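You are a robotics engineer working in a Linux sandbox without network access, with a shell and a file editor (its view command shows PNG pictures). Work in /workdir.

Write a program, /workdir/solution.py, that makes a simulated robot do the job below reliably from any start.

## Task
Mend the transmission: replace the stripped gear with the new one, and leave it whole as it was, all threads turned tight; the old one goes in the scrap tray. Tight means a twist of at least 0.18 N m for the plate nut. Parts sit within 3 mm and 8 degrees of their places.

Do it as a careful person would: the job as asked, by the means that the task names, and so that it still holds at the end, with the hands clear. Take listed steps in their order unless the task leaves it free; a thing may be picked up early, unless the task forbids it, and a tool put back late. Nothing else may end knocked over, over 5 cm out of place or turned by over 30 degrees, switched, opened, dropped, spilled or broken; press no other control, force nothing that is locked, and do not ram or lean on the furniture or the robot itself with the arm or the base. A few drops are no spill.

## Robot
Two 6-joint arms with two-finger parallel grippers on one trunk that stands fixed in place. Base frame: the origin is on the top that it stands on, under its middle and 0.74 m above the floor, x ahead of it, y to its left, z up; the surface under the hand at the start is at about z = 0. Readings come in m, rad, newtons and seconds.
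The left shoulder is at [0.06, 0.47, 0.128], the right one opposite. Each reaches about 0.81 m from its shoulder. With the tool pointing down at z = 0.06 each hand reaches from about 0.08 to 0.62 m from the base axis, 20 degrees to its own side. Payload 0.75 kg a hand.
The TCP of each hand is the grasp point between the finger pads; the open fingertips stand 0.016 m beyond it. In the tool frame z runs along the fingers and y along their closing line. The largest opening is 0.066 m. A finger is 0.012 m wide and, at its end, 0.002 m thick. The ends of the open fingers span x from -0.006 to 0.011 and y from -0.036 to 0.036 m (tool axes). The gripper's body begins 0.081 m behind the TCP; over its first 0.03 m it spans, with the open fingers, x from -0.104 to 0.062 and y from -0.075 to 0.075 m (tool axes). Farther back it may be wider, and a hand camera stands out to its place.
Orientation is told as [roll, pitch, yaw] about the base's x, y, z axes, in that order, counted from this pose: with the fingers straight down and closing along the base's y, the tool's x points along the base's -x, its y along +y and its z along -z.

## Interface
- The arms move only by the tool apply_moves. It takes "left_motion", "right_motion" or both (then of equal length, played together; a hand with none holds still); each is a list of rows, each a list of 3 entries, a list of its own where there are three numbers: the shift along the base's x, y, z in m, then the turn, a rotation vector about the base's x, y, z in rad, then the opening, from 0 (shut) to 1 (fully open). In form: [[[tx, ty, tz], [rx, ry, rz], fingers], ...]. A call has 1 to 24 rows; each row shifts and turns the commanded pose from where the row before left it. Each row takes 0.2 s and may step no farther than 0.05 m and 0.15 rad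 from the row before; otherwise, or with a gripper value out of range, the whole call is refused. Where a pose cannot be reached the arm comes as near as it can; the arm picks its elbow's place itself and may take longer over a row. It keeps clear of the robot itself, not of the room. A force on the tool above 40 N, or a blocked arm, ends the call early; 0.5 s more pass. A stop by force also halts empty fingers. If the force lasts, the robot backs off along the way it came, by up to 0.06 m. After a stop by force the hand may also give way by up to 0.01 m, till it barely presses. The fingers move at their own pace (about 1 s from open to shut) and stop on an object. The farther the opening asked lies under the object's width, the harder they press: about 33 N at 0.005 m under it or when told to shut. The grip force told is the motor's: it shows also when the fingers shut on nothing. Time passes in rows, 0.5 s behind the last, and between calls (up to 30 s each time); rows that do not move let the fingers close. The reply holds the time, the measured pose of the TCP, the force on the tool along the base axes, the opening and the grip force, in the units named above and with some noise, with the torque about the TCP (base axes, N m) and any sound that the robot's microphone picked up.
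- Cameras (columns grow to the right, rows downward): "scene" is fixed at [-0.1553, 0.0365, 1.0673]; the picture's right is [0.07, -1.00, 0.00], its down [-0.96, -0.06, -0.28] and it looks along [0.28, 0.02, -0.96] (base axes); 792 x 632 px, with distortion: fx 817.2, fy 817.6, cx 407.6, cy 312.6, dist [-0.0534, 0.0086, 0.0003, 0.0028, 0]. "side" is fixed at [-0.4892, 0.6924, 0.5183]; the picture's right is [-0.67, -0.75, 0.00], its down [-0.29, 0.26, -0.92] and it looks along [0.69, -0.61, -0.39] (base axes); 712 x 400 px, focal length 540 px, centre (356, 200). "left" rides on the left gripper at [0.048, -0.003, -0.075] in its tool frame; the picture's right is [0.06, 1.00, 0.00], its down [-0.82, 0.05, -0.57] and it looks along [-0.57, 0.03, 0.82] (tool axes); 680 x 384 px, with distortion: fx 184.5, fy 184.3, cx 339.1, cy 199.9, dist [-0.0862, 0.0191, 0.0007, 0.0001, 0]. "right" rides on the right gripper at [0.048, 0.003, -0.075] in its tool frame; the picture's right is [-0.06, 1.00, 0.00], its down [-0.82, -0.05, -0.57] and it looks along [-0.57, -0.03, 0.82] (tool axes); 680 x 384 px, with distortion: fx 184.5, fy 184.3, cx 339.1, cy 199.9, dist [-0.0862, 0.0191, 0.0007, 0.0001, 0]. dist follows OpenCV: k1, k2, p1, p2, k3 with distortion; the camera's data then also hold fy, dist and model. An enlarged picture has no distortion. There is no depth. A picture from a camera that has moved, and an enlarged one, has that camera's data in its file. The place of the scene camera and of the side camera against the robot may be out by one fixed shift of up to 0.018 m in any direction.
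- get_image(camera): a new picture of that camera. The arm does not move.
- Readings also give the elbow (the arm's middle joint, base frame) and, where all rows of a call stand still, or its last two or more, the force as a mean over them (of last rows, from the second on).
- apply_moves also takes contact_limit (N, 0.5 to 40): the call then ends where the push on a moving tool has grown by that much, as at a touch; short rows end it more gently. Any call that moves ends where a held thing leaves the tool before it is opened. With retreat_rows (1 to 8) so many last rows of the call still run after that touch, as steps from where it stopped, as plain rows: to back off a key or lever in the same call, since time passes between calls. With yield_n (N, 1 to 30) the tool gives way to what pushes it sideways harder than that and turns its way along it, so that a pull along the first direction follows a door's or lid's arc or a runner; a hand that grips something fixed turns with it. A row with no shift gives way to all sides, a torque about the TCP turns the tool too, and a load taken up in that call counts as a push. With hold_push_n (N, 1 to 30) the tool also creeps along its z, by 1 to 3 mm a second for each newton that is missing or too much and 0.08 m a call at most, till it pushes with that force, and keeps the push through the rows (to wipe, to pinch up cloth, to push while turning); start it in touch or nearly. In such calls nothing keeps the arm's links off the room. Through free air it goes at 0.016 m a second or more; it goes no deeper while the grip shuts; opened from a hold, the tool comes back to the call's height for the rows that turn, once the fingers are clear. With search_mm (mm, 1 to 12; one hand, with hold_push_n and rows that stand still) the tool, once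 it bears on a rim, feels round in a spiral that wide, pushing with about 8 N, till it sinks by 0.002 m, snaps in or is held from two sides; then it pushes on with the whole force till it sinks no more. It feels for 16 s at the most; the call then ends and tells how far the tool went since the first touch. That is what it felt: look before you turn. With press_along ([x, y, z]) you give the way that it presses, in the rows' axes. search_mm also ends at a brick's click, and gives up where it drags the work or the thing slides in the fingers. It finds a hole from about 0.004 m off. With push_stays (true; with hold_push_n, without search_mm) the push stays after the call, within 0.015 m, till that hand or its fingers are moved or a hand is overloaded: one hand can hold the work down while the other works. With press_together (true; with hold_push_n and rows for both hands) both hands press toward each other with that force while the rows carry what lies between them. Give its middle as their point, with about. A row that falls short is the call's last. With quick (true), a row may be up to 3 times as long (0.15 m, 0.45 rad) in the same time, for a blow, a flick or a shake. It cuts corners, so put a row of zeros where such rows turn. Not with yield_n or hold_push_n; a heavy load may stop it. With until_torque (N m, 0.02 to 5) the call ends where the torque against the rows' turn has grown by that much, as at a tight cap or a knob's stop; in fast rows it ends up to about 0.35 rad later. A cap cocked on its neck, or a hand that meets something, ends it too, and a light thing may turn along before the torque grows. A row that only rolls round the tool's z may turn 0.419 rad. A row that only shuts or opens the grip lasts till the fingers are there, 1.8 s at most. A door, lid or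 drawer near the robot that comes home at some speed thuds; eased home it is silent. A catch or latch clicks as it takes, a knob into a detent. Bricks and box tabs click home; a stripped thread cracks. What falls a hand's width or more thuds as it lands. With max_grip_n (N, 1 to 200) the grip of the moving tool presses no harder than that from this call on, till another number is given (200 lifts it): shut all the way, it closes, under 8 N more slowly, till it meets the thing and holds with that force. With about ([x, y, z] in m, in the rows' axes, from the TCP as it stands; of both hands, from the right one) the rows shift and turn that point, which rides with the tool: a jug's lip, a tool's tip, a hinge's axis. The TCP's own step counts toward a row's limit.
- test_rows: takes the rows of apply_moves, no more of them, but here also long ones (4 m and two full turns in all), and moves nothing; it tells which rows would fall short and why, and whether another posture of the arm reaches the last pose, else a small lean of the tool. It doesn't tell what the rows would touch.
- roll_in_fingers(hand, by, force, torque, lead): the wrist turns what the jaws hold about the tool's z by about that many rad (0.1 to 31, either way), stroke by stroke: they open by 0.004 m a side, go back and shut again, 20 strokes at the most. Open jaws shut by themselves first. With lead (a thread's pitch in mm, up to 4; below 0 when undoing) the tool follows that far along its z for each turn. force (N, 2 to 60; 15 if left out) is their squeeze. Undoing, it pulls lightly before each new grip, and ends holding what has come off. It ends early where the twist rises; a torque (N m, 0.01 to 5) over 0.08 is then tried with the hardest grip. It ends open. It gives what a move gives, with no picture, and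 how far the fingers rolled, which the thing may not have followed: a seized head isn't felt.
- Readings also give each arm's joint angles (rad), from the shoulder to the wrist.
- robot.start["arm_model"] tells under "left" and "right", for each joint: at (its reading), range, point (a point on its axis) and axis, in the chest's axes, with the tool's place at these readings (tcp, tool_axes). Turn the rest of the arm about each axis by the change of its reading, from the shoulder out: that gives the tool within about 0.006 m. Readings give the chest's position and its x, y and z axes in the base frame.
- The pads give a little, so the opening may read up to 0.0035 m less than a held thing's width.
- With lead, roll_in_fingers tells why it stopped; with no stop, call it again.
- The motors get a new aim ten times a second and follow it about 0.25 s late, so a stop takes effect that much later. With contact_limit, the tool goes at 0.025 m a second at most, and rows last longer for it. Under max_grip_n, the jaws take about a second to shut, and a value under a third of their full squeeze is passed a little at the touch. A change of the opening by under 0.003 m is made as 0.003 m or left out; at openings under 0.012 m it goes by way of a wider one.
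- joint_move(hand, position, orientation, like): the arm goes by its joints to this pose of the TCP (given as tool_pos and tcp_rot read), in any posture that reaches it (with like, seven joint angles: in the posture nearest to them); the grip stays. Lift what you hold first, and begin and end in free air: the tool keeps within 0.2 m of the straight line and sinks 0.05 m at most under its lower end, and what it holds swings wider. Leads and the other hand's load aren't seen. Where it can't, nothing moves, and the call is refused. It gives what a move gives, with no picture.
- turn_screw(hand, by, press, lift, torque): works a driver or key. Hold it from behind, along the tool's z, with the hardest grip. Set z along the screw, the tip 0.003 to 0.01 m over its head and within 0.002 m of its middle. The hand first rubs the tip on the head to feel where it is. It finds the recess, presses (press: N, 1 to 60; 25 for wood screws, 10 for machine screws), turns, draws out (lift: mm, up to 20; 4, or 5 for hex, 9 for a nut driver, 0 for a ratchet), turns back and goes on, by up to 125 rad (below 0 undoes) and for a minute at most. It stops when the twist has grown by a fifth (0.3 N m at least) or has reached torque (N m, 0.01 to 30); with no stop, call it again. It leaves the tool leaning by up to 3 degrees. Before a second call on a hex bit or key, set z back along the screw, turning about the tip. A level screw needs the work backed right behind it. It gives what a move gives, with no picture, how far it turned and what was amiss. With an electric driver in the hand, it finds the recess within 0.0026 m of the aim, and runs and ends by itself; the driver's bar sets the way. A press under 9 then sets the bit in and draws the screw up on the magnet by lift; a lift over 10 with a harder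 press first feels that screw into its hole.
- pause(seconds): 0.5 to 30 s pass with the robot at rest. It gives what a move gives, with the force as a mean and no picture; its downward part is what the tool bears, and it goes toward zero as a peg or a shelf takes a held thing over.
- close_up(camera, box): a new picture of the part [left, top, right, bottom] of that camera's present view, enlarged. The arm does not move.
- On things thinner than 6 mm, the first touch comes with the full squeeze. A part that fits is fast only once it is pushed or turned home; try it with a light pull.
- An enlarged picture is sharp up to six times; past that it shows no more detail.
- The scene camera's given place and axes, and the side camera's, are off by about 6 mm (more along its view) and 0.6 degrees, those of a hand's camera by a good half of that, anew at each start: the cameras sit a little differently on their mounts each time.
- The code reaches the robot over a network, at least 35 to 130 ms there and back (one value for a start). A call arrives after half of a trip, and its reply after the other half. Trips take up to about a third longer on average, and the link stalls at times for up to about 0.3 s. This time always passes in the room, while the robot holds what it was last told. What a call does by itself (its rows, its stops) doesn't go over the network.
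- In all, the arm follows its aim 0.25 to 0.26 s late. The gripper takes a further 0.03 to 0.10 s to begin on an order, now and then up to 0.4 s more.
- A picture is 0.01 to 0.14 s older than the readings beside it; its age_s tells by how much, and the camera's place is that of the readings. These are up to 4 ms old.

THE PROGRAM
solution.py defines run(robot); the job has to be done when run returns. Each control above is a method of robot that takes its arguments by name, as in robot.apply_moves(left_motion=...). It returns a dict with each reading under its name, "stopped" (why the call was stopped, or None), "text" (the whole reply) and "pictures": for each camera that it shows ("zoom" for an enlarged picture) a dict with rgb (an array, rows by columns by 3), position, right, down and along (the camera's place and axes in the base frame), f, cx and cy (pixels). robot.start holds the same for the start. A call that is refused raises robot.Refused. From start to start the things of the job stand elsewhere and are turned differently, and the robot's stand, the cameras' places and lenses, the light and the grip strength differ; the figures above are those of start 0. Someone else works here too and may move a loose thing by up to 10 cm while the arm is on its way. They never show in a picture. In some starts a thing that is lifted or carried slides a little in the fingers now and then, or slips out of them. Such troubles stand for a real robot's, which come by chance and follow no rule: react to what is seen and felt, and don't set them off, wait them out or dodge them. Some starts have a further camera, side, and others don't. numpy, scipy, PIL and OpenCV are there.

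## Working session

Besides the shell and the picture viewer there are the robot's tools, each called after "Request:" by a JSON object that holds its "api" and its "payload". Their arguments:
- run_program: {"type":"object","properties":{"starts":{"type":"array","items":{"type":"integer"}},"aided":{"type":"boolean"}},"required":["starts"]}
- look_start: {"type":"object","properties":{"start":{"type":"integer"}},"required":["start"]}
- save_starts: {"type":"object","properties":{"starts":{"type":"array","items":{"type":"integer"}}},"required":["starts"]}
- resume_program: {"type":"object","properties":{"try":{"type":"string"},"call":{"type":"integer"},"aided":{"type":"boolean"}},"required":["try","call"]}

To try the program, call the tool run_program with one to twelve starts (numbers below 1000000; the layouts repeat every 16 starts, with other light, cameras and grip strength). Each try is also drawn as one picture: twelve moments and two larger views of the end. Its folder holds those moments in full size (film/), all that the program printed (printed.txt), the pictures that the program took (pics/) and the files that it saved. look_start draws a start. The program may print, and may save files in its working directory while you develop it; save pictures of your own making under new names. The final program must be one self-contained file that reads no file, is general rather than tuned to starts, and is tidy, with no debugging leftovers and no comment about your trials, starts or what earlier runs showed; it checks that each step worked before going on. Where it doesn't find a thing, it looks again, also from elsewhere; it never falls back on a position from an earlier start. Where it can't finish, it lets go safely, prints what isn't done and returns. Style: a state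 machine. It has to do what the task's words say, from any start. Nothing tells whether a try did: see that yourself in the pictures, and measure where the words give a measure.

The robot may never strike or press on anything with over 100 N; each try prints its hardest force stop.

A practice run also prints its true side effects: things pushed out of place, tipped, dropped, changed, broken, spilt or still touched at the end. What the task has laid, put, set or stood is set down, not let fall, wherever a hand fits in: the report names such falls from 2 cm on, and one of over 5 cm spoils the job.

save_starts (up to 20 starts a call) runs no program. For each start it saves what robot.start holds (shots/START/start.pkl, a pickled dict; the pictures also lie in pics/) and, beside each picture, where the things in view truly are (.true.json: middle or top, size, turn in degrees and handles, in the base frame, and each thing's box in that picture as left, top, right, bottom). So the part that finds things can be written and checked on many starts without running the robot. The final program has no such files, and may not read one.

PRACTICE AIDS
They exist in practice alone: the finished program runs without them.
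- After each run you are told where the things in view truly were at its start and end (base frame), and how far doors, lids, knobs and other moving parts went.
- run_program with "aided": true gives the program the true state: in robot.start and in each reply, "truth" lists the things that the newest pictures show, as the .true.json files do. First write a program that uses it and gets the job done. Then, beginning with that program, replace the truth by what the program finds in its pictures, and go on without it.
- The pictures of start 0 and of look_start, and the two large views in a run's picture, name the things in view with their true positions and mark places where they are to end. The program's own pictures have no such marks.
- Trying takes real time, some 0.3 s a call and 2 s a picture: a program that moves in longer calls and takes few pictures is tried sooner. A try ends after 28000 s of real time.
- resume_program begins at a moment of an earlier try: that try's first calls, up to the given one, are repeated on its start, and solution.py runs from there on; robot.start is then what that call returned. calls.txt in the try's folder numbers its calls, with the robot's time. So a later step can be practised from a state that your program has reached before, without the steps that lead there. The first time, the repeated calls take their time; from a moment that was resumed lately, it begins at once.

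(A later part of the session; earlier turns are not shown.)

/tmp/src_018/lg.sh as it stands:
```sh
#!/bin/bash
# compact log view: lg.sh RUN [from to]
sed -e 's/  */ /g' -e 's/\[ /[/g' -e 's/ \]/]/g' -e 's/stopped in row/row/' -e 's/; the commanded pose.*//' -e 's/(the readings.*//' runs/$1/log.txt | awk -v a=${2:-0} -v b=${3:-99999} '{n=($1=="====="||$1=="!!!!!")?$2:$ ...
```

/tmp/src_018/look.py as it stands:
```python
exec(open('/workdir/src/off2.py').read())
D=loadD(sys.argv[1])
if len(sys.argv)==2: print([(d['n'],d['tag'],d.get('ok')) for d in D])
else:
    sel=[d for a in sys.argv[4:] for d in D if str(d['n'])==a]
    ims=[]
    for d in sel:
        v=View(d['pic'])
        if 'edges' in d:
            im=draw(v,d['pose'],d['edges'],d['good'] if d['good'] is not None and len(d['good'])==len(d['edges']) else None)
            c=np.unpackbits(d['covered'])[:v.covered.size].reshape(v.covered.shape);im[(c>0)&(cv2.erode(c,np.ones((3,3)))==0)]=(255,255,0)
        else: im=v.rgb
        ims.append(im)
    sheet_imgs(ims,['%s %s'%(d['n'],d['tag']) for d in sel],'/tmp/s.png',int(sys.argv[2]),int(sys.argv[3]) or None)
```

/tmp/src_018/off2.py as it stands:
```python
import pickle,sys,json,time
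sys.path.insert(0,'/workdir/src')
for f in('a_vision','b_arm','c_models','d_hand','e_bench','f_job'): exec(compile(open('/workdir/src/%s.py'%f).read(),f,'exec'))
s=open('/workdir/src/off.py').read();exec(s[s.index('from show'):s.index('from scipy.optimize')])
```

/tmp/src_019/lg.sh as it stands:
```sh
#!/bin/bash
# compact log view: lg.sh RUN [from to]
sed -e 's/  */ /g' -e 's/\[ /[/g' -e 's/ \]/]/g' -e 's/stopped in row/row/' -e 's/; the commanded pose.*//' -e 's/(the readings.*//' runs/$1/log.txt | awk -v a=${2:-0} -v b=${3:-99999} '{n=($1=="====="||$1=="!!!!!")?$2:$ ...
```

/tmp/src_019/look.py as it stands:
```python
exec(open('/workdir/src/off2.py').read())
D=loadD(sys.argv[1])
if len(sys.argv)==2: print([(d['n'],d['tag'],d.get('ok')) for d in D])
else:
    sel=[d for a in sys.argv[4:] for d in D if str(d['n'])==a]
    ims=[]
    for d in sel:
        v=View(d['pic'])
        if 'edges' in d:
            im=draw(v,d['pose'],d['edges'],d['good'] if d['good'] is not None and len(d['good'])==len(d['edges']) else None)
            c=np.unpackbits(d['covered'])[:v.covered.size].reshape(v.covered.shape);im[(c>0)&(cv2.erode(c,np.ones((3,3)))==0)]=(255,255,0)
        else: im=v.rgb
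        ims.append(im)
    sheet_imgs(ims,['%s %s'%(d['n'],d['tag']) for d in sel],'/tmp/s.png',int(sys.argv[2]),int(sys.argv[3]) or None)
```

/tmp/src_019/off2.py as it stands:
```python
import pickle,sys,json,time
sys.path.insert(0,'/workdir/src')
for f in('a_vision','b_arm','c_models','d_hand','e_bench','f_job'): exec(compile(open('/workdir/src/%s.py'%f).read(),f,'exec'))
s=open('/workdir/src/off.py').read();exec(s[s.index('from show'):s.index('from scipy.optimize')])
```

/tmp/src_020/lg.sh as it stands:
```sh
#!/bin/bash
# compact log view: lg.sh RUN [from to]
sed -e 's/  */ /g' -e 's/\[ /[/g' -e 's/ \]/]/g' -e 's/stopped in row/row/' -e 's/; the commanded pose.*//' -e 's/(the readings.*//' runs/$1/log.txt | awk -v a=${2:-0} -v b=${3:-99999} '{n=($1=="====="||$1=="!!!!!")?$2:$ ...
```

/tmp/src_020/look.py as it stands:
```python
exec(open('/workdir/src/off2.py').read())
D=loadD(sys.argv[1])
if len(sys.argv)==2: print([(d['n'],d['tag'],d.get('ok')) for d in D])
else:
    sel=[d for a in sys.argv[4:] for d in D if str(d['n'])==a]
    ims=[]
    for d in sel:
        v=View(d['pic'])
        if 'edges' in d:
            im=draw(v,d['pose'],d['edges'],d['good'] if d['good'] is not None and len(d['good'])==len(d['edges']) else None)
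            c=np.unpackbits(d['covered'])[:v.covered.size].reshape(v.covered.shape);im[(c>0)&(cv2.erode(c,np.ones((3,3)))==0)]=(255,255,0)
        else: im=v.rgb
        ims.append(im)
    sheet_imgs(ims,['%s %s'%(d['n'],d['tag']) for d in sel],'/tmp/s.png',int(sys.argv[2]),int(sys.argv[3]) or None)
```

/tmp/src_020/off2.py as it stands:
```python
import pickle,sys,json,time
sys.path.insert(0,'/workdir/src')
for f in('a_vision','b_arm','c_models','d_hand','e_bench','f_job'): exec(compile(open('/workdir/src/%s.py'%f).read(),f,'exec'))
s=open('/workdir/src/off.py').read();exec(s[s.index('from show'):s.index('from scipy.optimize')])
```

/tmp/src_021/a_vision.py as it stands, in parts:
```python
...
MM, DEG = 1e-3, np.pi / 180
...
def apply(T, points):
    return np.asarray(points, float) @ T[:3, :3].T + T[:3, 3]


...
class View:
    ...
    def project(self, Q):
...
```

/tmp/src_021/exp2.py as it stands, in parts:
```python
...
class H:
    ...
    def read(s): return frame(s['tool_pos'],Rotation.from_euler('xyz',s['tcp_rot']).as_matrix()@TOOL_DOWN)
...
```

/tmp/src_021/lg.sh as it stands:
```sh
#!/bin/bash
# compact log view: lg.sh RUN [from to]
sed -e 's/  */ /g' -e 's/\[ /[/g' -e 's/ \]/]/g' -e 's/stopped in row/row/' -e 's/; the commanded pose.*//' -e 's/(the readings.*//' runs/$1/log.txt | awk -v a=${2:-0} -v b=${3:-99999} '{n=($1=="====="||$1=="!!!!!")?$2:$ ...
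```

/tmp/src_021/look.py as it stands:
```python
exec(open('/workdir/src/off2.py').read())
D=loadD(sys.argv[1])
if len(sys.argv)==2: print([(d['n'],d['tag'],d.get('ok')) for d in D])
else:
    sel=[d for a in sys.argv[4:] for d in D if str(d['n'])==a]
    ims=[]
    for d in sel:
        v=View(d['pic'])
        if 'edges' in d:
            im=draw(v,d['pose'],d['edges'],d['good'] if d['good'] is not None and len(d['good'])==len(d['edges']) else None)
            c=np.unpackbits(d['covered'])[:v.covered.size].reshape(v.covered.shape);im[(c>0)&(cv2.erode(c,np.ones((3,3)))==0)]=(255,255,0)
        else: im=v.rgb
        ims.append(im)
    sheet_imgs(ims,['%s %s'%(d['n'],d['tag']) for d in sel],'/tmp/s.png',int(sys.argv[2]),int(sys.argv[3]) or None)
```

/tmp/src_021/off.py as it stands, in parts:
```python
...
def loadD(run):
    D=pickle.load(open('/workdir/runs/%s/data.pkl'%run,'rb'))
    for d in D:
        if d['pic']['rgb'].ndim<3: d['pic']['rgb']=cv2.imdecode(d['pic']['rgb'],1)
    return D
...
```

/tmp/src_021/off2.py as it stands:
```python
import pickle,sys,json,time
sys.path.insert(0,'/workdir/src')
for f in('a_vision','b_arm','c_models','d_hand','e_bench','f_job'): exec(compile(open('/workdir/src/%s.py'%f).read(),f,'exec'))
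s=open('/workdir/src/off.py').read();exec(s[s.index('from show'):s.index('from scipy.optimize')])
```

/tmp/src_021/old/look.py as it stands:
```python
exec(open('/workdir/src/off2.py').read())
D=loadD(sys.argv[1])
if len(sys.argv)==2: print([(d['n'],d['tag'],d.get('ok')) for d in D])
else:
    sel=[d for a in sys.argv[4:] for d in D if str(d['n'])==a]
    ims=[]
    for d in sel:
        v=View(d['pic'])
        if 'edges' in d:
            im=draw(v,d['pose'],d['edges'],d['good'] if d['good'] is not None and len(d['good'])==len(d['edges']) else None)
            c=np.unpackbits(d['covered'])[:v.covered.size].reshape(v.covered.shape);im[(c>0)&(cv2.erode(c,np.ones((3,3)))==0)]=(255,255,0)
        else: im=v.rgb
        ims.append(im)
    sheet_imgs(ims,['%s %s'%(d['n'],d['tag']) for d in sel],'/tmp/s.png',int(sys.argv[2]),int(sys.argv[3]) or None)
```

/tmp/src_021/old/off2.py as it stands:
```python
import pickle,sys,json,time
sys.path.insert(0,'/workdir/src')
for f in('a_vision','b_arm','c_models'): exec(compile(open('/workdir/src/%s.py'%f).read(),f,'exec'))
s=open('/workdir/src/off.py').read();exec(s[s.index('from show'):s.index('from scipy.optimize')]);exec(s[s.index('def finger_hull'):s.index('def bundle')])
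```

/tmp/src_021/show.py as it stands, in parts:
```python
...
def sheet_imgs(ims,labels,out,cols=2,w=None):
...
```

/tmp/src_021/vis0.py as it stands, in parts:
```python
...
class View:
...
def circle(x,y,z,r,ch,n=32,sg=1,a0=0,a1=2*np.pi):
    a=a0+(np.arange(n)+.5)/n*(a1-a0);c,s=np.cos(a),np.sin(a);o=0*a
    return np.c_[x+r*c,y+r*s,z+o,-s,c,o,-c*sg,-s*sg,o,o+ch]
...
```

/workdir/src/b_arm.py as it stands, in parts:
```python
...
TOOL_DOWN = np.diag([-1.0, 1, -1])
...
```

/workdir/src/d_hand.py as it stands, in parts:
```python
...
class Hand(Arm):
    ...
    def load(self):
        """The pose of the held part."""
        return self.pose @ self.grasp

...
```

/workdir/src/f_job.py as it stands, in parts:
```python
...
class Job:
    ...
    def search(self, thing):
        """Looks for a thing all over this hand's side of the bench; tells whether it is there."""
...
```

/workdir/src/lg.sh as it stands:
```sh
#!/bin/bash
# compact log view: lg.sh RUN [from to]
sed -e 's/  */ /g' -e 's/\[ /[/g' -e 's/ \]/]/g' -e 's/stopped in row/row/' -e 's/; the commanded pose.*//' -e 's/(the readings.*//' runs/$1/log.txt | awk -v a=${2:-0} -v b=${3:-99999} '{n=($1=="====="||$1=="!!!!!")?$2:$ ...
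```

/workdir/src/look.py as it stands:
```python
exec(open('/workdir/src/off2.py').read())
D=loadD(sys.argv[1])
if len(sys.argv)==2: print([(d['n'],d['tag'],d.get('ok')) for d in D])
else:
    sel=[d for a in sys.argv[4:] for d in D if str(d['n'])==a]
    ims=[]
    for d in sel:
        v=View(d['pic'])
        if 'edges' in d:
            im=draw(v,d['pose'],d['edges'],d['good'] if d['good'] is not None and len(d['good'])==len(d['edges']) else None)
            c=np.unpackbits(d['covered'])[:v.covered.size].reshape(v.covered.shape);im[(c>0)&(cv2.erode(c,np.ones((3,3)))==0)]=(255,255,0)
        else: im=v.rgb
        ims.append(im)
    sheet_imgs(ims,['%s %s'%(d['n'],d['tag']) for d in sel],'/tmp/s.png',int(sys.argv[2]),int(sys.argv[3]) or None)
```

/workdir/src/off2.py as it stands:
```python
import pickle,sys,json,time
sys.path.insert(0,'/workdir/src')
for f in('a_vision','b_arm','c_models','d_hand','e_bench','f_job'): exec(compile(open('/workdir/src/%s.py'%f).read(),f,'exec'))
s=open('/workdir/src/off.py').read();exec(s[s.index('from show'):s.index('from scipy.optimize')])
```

View /workdir/runs/024_start113/film.png

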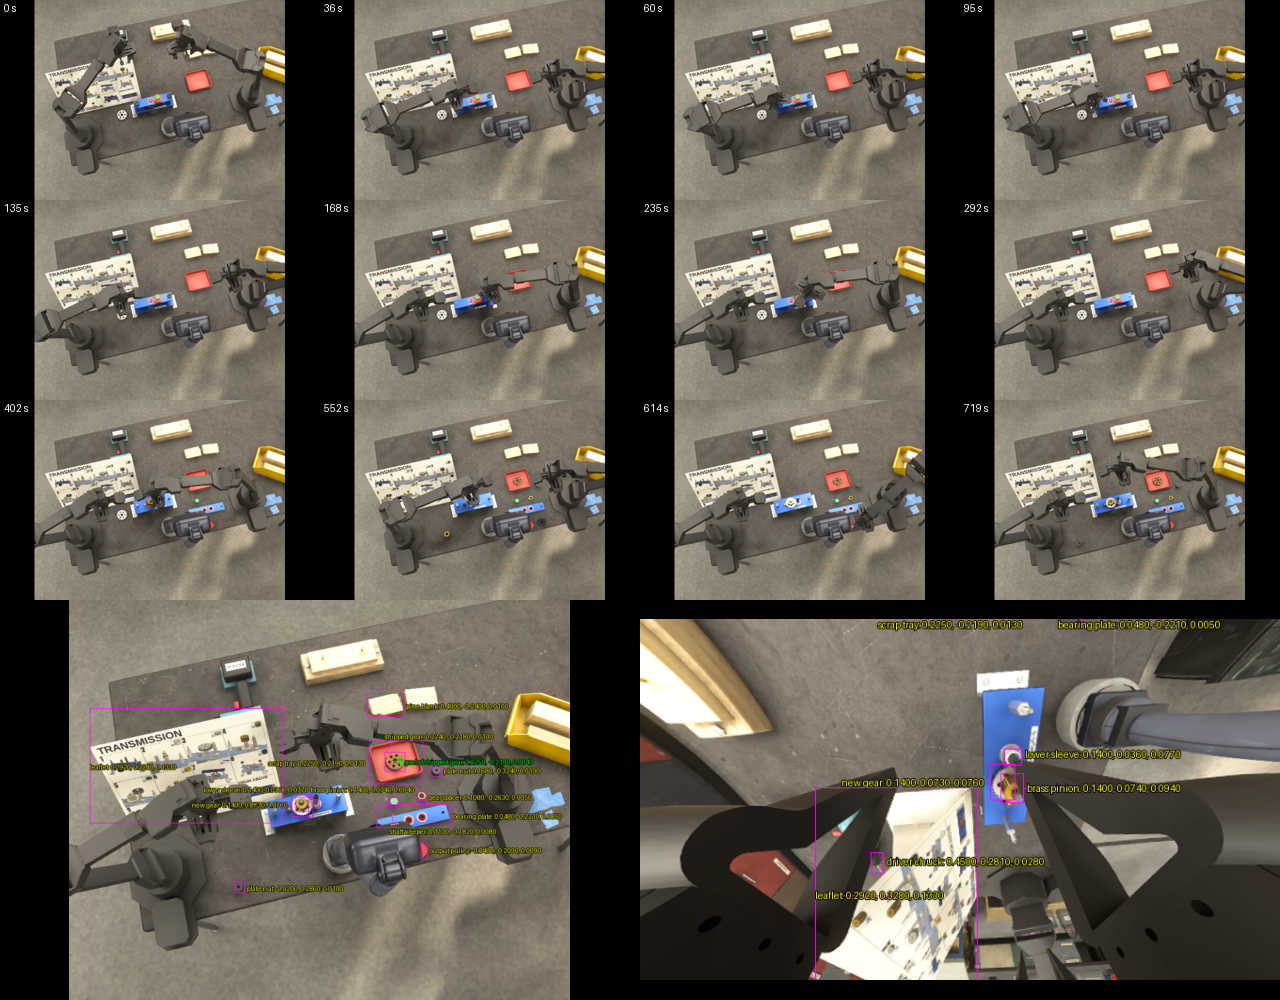

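```bash
cd /workdir; n=$(grep '===== .* pick_up keeper' runs/024_start117/log.txt | head -1 | awk '{print $2}'); src/lg.sh 024_start117 $((n+8)) $((n+95)) 175 | sed -e 's/ Mz .*//' -e 's/ fits.*s grasp/ grasp/' -e 's/ fits.*s moved/ moved/' -e 's/ t[0-9]* \[[^]]*\] \[[^]]*\] load//' -e 's/lag \[[^]]*\] //'; python3 - <<EOF
import pickle,numpy as np
d=pickle.load(open('/workdir/runs/024_start117/data.pkl','rb'))
print((d[-1]['rig']@[0,-.0244,0,1]*1e3).round(1))
EOF
```

```text
813 sight_lying keeper True share 0.94 n 64 strain 0.6 moved [0.1 -0.1 0.2] [0.01 0.02 -0.01] at [136.1 -249.9 0.] 88.3 off [-0.2 -0.4 0.]
814 r pick_up t1123 [136.2 -251.6 24.] [0.2 0.3 89.9] F [0.3, 1.6, 3.9]
815 r settle<pick_up t1124 [135.8 -250.1 17.9] [0.2 -0.2 90.] F [-0.4, 1.3, 3.7]
816 r set_fingers<shut_on<pick_up t1126 [135.9 -250. 17.5] [0.3 -0.2 90.2] F [0.1, 2.2, -0.4]
817 r pick_up [136.2 -250.4 25.3] [-0.1 -0.2 88.5] F [-0.2, 0.3, -4.6]
===== 817 check_grasp keeper
818 sight_held keeper True share 0.85 n 41 strain 0.7 grasp [-0.5 -0.1 18.] [-0.5 -0.1 -4.6] change [-0.2 -0.3 -2.7 0.4 -0. -0.6]
===== 818 fit keeper
819 r rise<travel<fit [135.6 -251.7 171.6] [-0.4 -0.3 85.7] F [0.3, -0.2, -4.7]
820 r travel<fit [138.6 -221.5 170.4] [-0.6 0.1 85.1] F [-1.0, -3.8, -1.0]
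821 r travel<fit [156.5 43.2 174.7] [-0.4 -0.3 87.5] F [-1.7, -8.6, -3.8]
822 sight_held keeper True share 0.97 n 38 strain 4.8 grasp [-1. -0. 18.1] [-0.3 -4.7 -3.7] change [0.3 -4.6 0.9 0.5 0.1 -0.]
822 sight_fixed keeper True share 0.90 n 130 strain 0.8 moved [-0.2 0.4 0.5] [-0.03 -0.17 -0.03]
823 r fit [155.5 45.7 156.7] [-0.1 -0.2 88.7] F [-1.1, -11.3, -3.5]
824 sight_held keeper True share 0.92 n 36 strain 0.1 grasp [-0.8 0.1 17.9] [-0.3 -4.8 -3.6] change [0. -0.1 0.1 -0.1 0.1 0.2]
824 sight_fixed keeper True share 0.74 n 95 strain 0.3 moved [0.1 -0. 0.2] [0.01 -0.01 0.02]
825 r settle<fit [155.2 46.1 147.4] [-0. 0.1 88.4] F [0.1, 3.8, 2.5]
826 r settle<fit [155.1 46. 152.6] [0. -0.1 88.4] F [-1.5, -8.2, -3.6]
827 r settle<fit [154.8 47.5 149.1] [0.1 -0.3 88.4] F [1.3, 8.6, 3.1]
828 r settle<fit [154.8 46. 150.3] [0.1 0. 88.4] F [-1.3, -9.3, -4.2]
829 r slide_down<fit [154.9 48.2 148.3] [0.1 -0.5 88.4] F [2.1, 9.8, 2.1]
830 r slide_down<fit [155.4 48.7 145.7] [-0.1 -0.9 88.4] F [-0.4, 1.8, -0.2]
831 r slide_down<fit [154.8 49.1 145.5] [0.1 -1.2 88.4] F [1.5, 9.2, 12.6]
832 r jiggle<slide_down<fit [155. 50.2 144.1] [0.6 -0.9 88.3] F [-1.0, -11.0, -1.2]
833 r fit [154.9 48.5 149.3] [0.1 -0. 88.4] F [-0.5, -5.7, -3.0]
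834 sight_held keeper True share 0.90 n 35 strain 0.7 grasp [0. -0. 18.] [-0.3 -4.6 -4.6] change [-0.1 0.2 -1. -0.9 -0.1 -0.]
834 sight_fixed keeper True share 0.82 n 106 strain 0.8 moved [-0. -0.6 0.1] [-0.02 0.15 0.03]
835 r settle<fit [154.9 49. 148.9] [-0. -0.1 87.3] F [1.9, 14.6, 3.2]
836 r settle<fit [154.6 47.8 148.1] [-0. -0.1 87.3] F [2.3, 14.8, 3.2]
837 r settle<fit [154.4 46.1 148.7] [-0. -0.1 87.3] F [2.0, 14.7, 3.2]
838 r slide_down<fit [154.6 46.3 146.4] [-0.3 -0.7 87.4] F [2.2, 12.0, 6.7]
839 r slide_down<fit [154.3 46.4 146.4] [0. -1. 87.2] F [-0.6, -0.3, 12.6]
840 r jiggle<slide_down<fit [154.5 48. 143.8] [0.2 -1. 87.1] F [1.4, 5.6, 3.4]
841 r slide_down<fit [155. 47.4 140.5] [0.1 -0.5 87.1] F [0.3, 0.8, 10.8]
842 r jiggle<slide_down<fit [154.9 47.2 140.4] [0.2 -0.4 87.3] F [0.9, 0.5, 3.7]
843 r fit [155. 47.5 143.2] [-0.1 0.6 87.3] F [-1.3, -5.9, -4.2]
844 sight_held keeper True share 0.90 n 35 strain 0.1 grasp [0.1 -0. 17.8] [-0.4 -4.4 -5.7] change [-0.1 0.1 -1.1 -0. -0. 0.1]
844 sight_fixed keeper True share 0.87 n 116 strain 0.4 moved [-0.2 -0.3 0.1] [-0.04 0.06 0.03]
845 r settle<fit [155.1 47.8 148.5] [-0.3 0.2 86.1] F [1.8, 14.8, 2.7]
846 r settle<fit [155.5 47.9 148.6] [-0.3 0.1 86.1] F [1.5, 12.5, 2.3]
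847 r settle<fit [154.3 47.5 148.7] [-0. -0. 86.2] F [2.2, 12.7, 2.2]
848 r settle<fit [154.8 47.1 147.7] [-0.3 0.1 86.2] F [1.4, 9.3, 2.2]
849 r slide_down<fit [155. 47. 145.] [-0.3 -0.7 86.2] F [0.6, 13.9, 5.4]
850 r slide_down<fit [155.1 47. 140.3] [-0.3 -0.6 86.2] F [0.7, 5.1, 15.2]
851 r jiggle<slide_down<fit [155.1 46.8 140.2] [0.2 -0.8 86.4] F [-1.9, -3.1, 0.8]
852 r fit [155.1 46.6 140.4] [-0.1 1.5 86.5] F [-2.1, -13.3, -17.6]
853 sight_held keeper True share 0.90 n 35 strain 0.3 grasp [0.2 -0.1 17.5] [-0.4 -4.8 -5.5] change [-0. -0.3 0.2 -0.1 -0.1 0.4]
853 sight_fixed keeper True share 0.81 n 111 strain 0.1 moved [-0.2 0. -0.] [-0.04 0. -0.]
854 r slide_down<fit [154.8 46.7 140.1] [0. -1.5 86.6] F [2.1, 16.2, 6.4]
855 r slide_down<fit [154.7 46.5 140.1] [-0.2 -1.1 86.7] F [-1.5, -8.9, 4.2]
856 r slide_down<fit [154.7 46.6 139.9] [-0.3 -1.3 86.8] F [1.1, 7.9, 16.4]
857 r jiggle<slide_down<fit [154.6 46.1 139.3] [0.1 -1.4 87.] F [-1.4, -3.1, -1.8]
858 r fit [155.6 45.4 153.2] [-0.2 0. 86.5] F [-1.2, -10.3, -2.7]
859 sight_held keeper True share 0.87 n 34 strain 3.0 grasp [-0.2 -0. 18.] [-0.7 -1.2 -6.] change [-0.4 3.6 -0.5 0.4 0.1 -0.6]
859 sight_fixed keeper True share 0.81 n 104 strain 1.0 moved [-0. -0.3 0.6] [-0.01 0. 0.01]
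860 r settle<fit [155.1 44.9 151.1] [-0. -0.3 85.8] F [1.5, 12.1, 2.3]
861 r settle<fit [153.9 46.3 147.2] [-0. 0.3 86.] F [-0.6, -10.2, -2.7]
862 r settle<fit [153.4 45.9 147.9] [-0.3 0. 86.1] F [1.6, 12.4, 2.0]
863 r settle<fit [156.4 45.8 148.8] [-0.1 -0.1 85.7] F [-1.4, -10.8, -2.9]
864 r settle<fit [153.1 46.4 149.6] [-0.1 -0. 86.2] F [-1.0, -3.3, -3.6]
865 r settle<fit [153. 46.5 148.4] [-0.1 -0. 86.2] F [0.2, 2.2, -0.3]
866 r slide_down<fit [152.9 46.1 146.1] [-0. -0.6 86.2] F [1.2, 11.8, 6.2]
867 r slide_down<fit [152.8 46. 145.9] [-0.1 -0.9 86.2] F [-1.9, -7.0, 9.8]
868 r jiggle<slide_down<fit [150. 46.7 145.9] [0.3 -1. 86.3] F [-1.5, -3.3, 0.9]
869 r fit [153.7 46.2 153.] [-0.3 0.1 86.2] F [-2.6, -10.4, -3.8]
870 sight_held keeper True share 0.97 n 38 strain 0.1 grasp [-0.3 -0.1 18.3] [-0.7 -1.1 -5.5] change [0. 0.1 0.6 0.2 -0.1 -0.3]
870 sight_fixed keeper True share 0.94 n 117 strain 0.6 moved [0.1 -0.2 0.2] [-0. 0.04 0.]
871 r settle<fit [155.2 45.8 149.1] [-0. 0.2 86.4] F [1.4, 12.3, 2.7]
872 r settle<fit [157.6 45.5 149.1] [-0.3 0. 86.3] F [-0.3, -1.0, -0.3]
873 r settle<fit [153.8 46.8 148.9] [0. 0.1 86.6] F [-2.0, -10.9, -3.6]
874 r settle<fit [155.8 46.9 150.2] [-0.1 0.1 86.4] F [1.5, 11.9, 1.6]
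875 r settle<fit [156. 45.3 149.3] [-0.2 0.3 86.4] F [1.8, 12.4, 2.8]
876 r settle<fit [156. 47.1 147.6] [-0.3 -0.2 86.4] F [1.0, 10.2, 2.5]
877 r slide_down<fit [155.7 44.6 145.7] [-0.2 -1. 86.4] F [1.1, 12.9, 5.8]
878 r slide_down<fit [155.9 44.7 145.6] [-0.3 -0.7 86.4] F [-1.3, -7.8, 9.3]
879 r jiggle<slide_down<fit [154.7 45.1 144.5] [-0.2 -0.8 86.4] F [1.7, 8.4, 6.2]
880 r fit [155.9 43.3 152.9] [0.1 0.4 86.5] F [-1.0, -11.0, -4.4]
881 sight_held keeper True share 0.92 n 36 strain 2.7 grasp [-0.9 0. 17.8] [-0.4 -4.4 -4.6] change [0.3 -3.4 0.8 0.5 0.2 0.5]
881 sight_fixed keeper True share 0.86 n 111 strain 0.3 moved [-0.1 0.2 0.2] [-0.02 -0.07 0.]
882 r settle<fit [156.3 43.2 149.9] [0. 0.1 87.4] F [-1.8, -11.5, -3.1]
883 r settle<fit [154.9 44.9 147.8] [0. 0.4 87.5] F [-0.6, -12.4, -3.3]
884 r settle<fit [154.5 45.5 149.5] [0.1 0.3 87.5] F [-1.4, -7.8, -3.2]
885 r settle<fit [155.3 47.2 148.2] [-0.1 -0.2 87.5] F [1.8, 14.0, 2.6]
886 r settle<fit [155.1 45.6 149.5] [-0.1 0.1 87.5] F [2.1, 6.3, -1.3]
887 r settle<fit [155.3 46.6 150.1] [-0.1 -0.2 87.5] F [-0.3, -6.4, -3.1]
888 r slide_down<fit [154.7 46.2 140.3] [0.1 0.1 87.5] F [2.6, 14.4, 2.9]
889 r slide_down<fit [154.7 46.5 138.] [0.1 -0.4 87.5] F [0.8, 8.3, 6.0]
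890 r slide_down<fit [154.8 46.7 137.] [0.1 -0.5 87.5] F [0.1, 3.0, 16.9]
===== 890 press_home keeper
891 r press<press_home [154.8 46.7 137.1] [0.1 -0.5 87.5] F [-0.7, -6.7, 7.5]
892 r press<press_home [154.9 46.9 137.2] [0.1 -0.6 87.5] F [-0.8, -7.3, 5.5]
893 r press<press_home [154.9 46.7 137.] [0.1 -0.5 87.5] F [0.8, 3.9, 12.8]
894 r press<press_home [154.8 46.6 136.1] [0.1 -0.4 87.5] F [-1.2, -6.3, 12.9]
895 r press<press_home [154.9 46.6 136.] [0.1 -0.4 87.5] F [0.4, 8.3, 3.6]
896 r lifts<press_home [154.9 46.6 136.] [0.1 0.2 87.5] F [-1.7, -13.8, -6.9]
897 r set_fingers<let_go<press_home [154.9 46.6 135.9] [0.2 0.2 87.5] F [-0.8, -3.9, -1.7]
===== 897 check_seat keeper
898 r check_seat t1229 [155.3 47.7 179.6] [1. 4.8 92.2] F [-1.9, -12.2, -3.8]
899 sight_fixed True share 0.85 n 253 strain 0.6 moved [-0.2 0. -0.4] [-0.03 0.05 0.03]
900 foot_on_rig keeper True share 0.91 n 62 strain 0.1 fits 1 0.8s proud -0.2 [0. -0.2 92.1]
===== 900 choose keeper
===== 900 inspect keeper
[ 154.8   46.2    0.  1000. ]
```

```bash
cd /workdir; python3 src/look.py 024_start117 4 400 818 822 824 853 859 870 881 >/dev/null; grep -h 'sight_held' runs/02[014]*/log.txt | sed -e 's/\[/ /g' -e 's/\]/ /g' | python3 -c "
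import sys,re,collections,numpy as np
D=collections.defaultdict(list)
for l in sys.stdin:
    m=re.search(r'sight_held (.*?) (True|False) share (\S+) n (\d+).*fits (\d+).*grasp (.*) change (.*)',l)
    if m[2]=='True': D[m[1]].append([float(m[3]),int(m[4]),int(m[5])]+list(map(float,m[6].split()+m[7].split())))
for k,v in D.items():
    v=np.array(v); print('%-12s'%k,len(v),'share %.2f n %d'%(v[:,0].mean(),v[:,1].mean()),'multi-fit %.2f'%(v[:,2]>1).mean(),'pitch mean %.1f sd %.1f, >2deg: %d'%(v[:,7].mean(),v[:,7].std(),(abs(v[:,7])>2).sum()),'jumps>1.5:',(abs(v[:,10])>1.5).sum(),'x sd %.2f'%v[:,3].std())
"
```

```text
left nut     170 share 0.97 n 58 multi-fit 0.00 pitch mean 0.1 sd 0.2, >2deg: 0 jumps>1.5: 0 x sd 0.58
right nut    174 share 0.98 n 59 multi-fit 0.00 pitch mean -0.2 sd 0.3, >2deg: 0 jumps>1.5: 0 x sd 0.82
keeper       186 share 0.86 n 37 multi-fit 0.40 pitch mean -1.4 sd 2.2, >2deg: 56 jumps>1.5: 29 x sd 0.66
pulley       191 share 0.83 n 66 multi-fit 0.37 pitch mean -0.7 sd 0.6, >2deg: 1 jumps>1.5: 3 x sd 0.61
plate        229 share 0.93 n 164 multi-fit 0.00 pitch mean 0.2 sd 0.2, >2deg: 0 jumps>1.5: 0 x sd 0.64
spacer       191 share 0.87 n 53 multi-fit 0.10 pitch mean 0.1 sd 0.3, >2deg: 0 jumps>1.5: 0 x sd 0.57
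output gear  194 share 0.93 n 171 multi-fit 0.01 pitch mean 0.1 sd 0.3, >2deg: 0 jumps>1.5: 0 x sd 0.68
pinion       173 share 0.98 n 83 multi-fit 0.01 pitch mean 0.2 sd 0.2, >2deg: 0 jumps>1.5: 0 x sd 0.53
old gear     66 share 0.88 n 186 multi-fit 0.00 pitch mean -0.1 sd 0.3, >2deg: 0 jumps>1.5: 0 x sd 1.10
new gear     110 share 0.98 n 202 multi-fit 0.00 pitch mean -0.0 sd 0.5, >2deg: 3 jumps>1.5: 0 x sd 0.83
```

View /tmp/s.png

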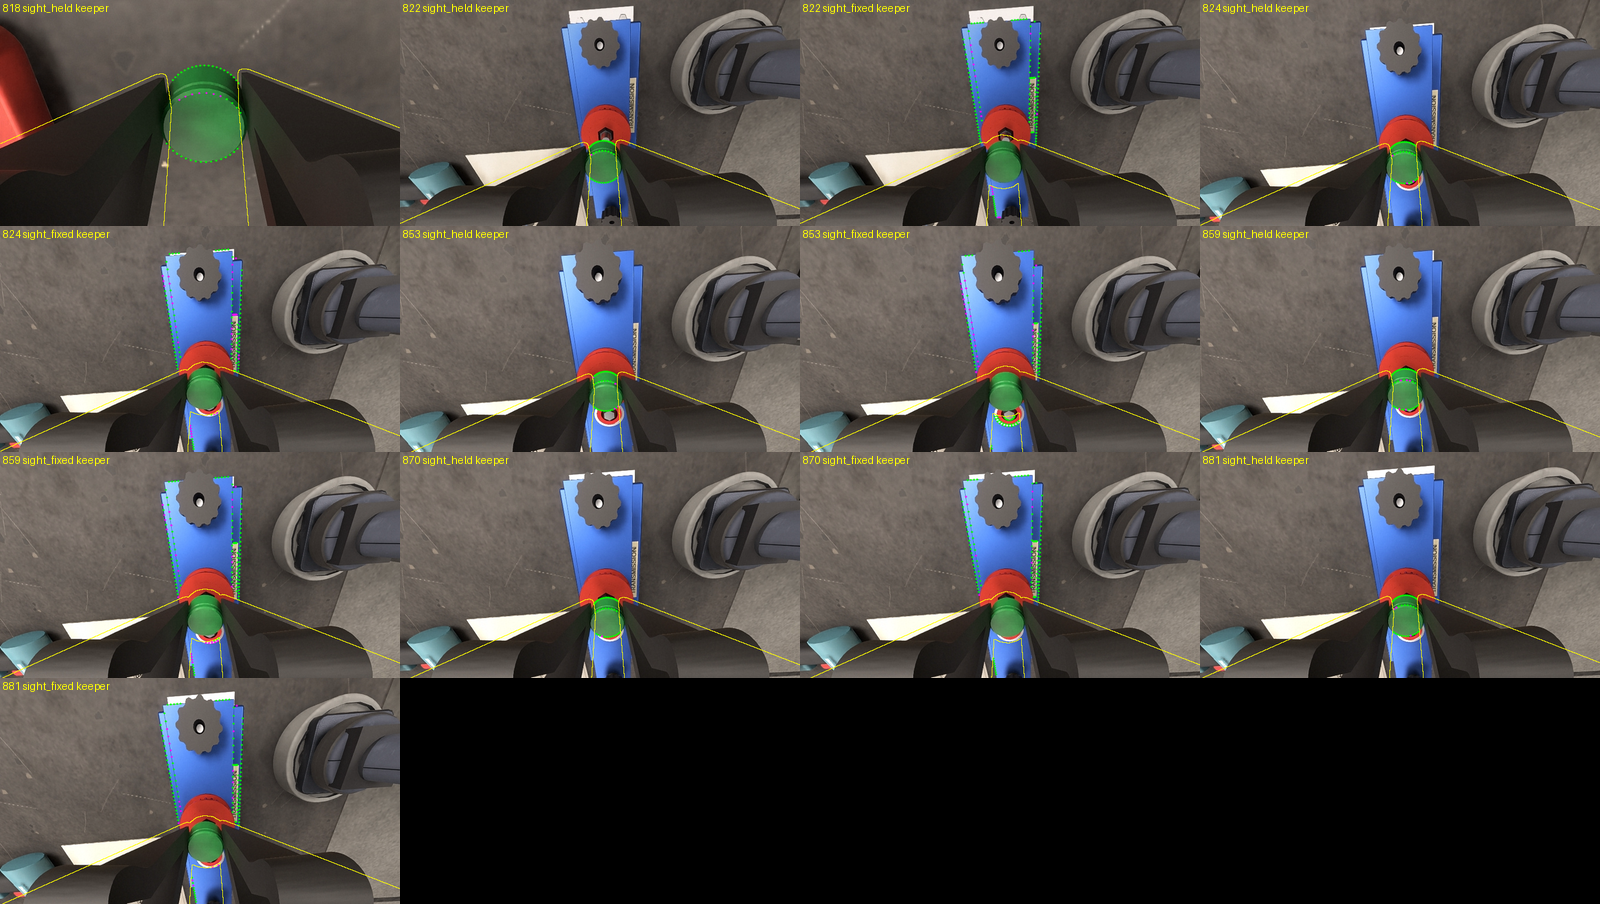

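```bash
cd /workdir; cat > /tmp/k.py <<'EOF'
exec(open('/workdir/src/off2.py').read())
ims=[];tags=[]
for run in ('024_start117','024_start119','021_start104','024_start115'):
    D=loadD(run); K=[d for d in D if d['tag']=='sight_held keeper']
    for d in (K[0],K[-1]):
        v=View(d['pic']); uv=v.project(apply(d['pose'],d['edges'][:,:3])); c=uv.mean(0); h=int(0.62*np.ptp(uv[:,1]))
        up=400/(2*h)
        im=cv2.getRectSubPix(v.rgb.astype(np.uint8),(2*h,2*h),tuple(map(float,c))); im=cv2.resize(im,(400,400),interpolation=cv2.INTER_CUBIC)
        im=(255*(im/255)**.7).astype(np.uint8)
        for p,g in zip(uv,d['good']): q=(p-c)*up+200; cv2.circle(im,(int(q[0]),int(q[1])),1,(255,255,0) if g else (255,0,255),-1)
        ims.append(im); tags.append('%s %d %.1f'%(run[-3:],d['n'],(Rotation.from_matrix(TOOL_DOWN@(d['mount']@d['pose'])[:3,:3]).as_euler('xyz')/DEG)[1]))
sheet_imgs(ims,tags,'/tmp/s.png',4,400)
EOF
python3 /tmp/k.py
```

```text
(no output)
```

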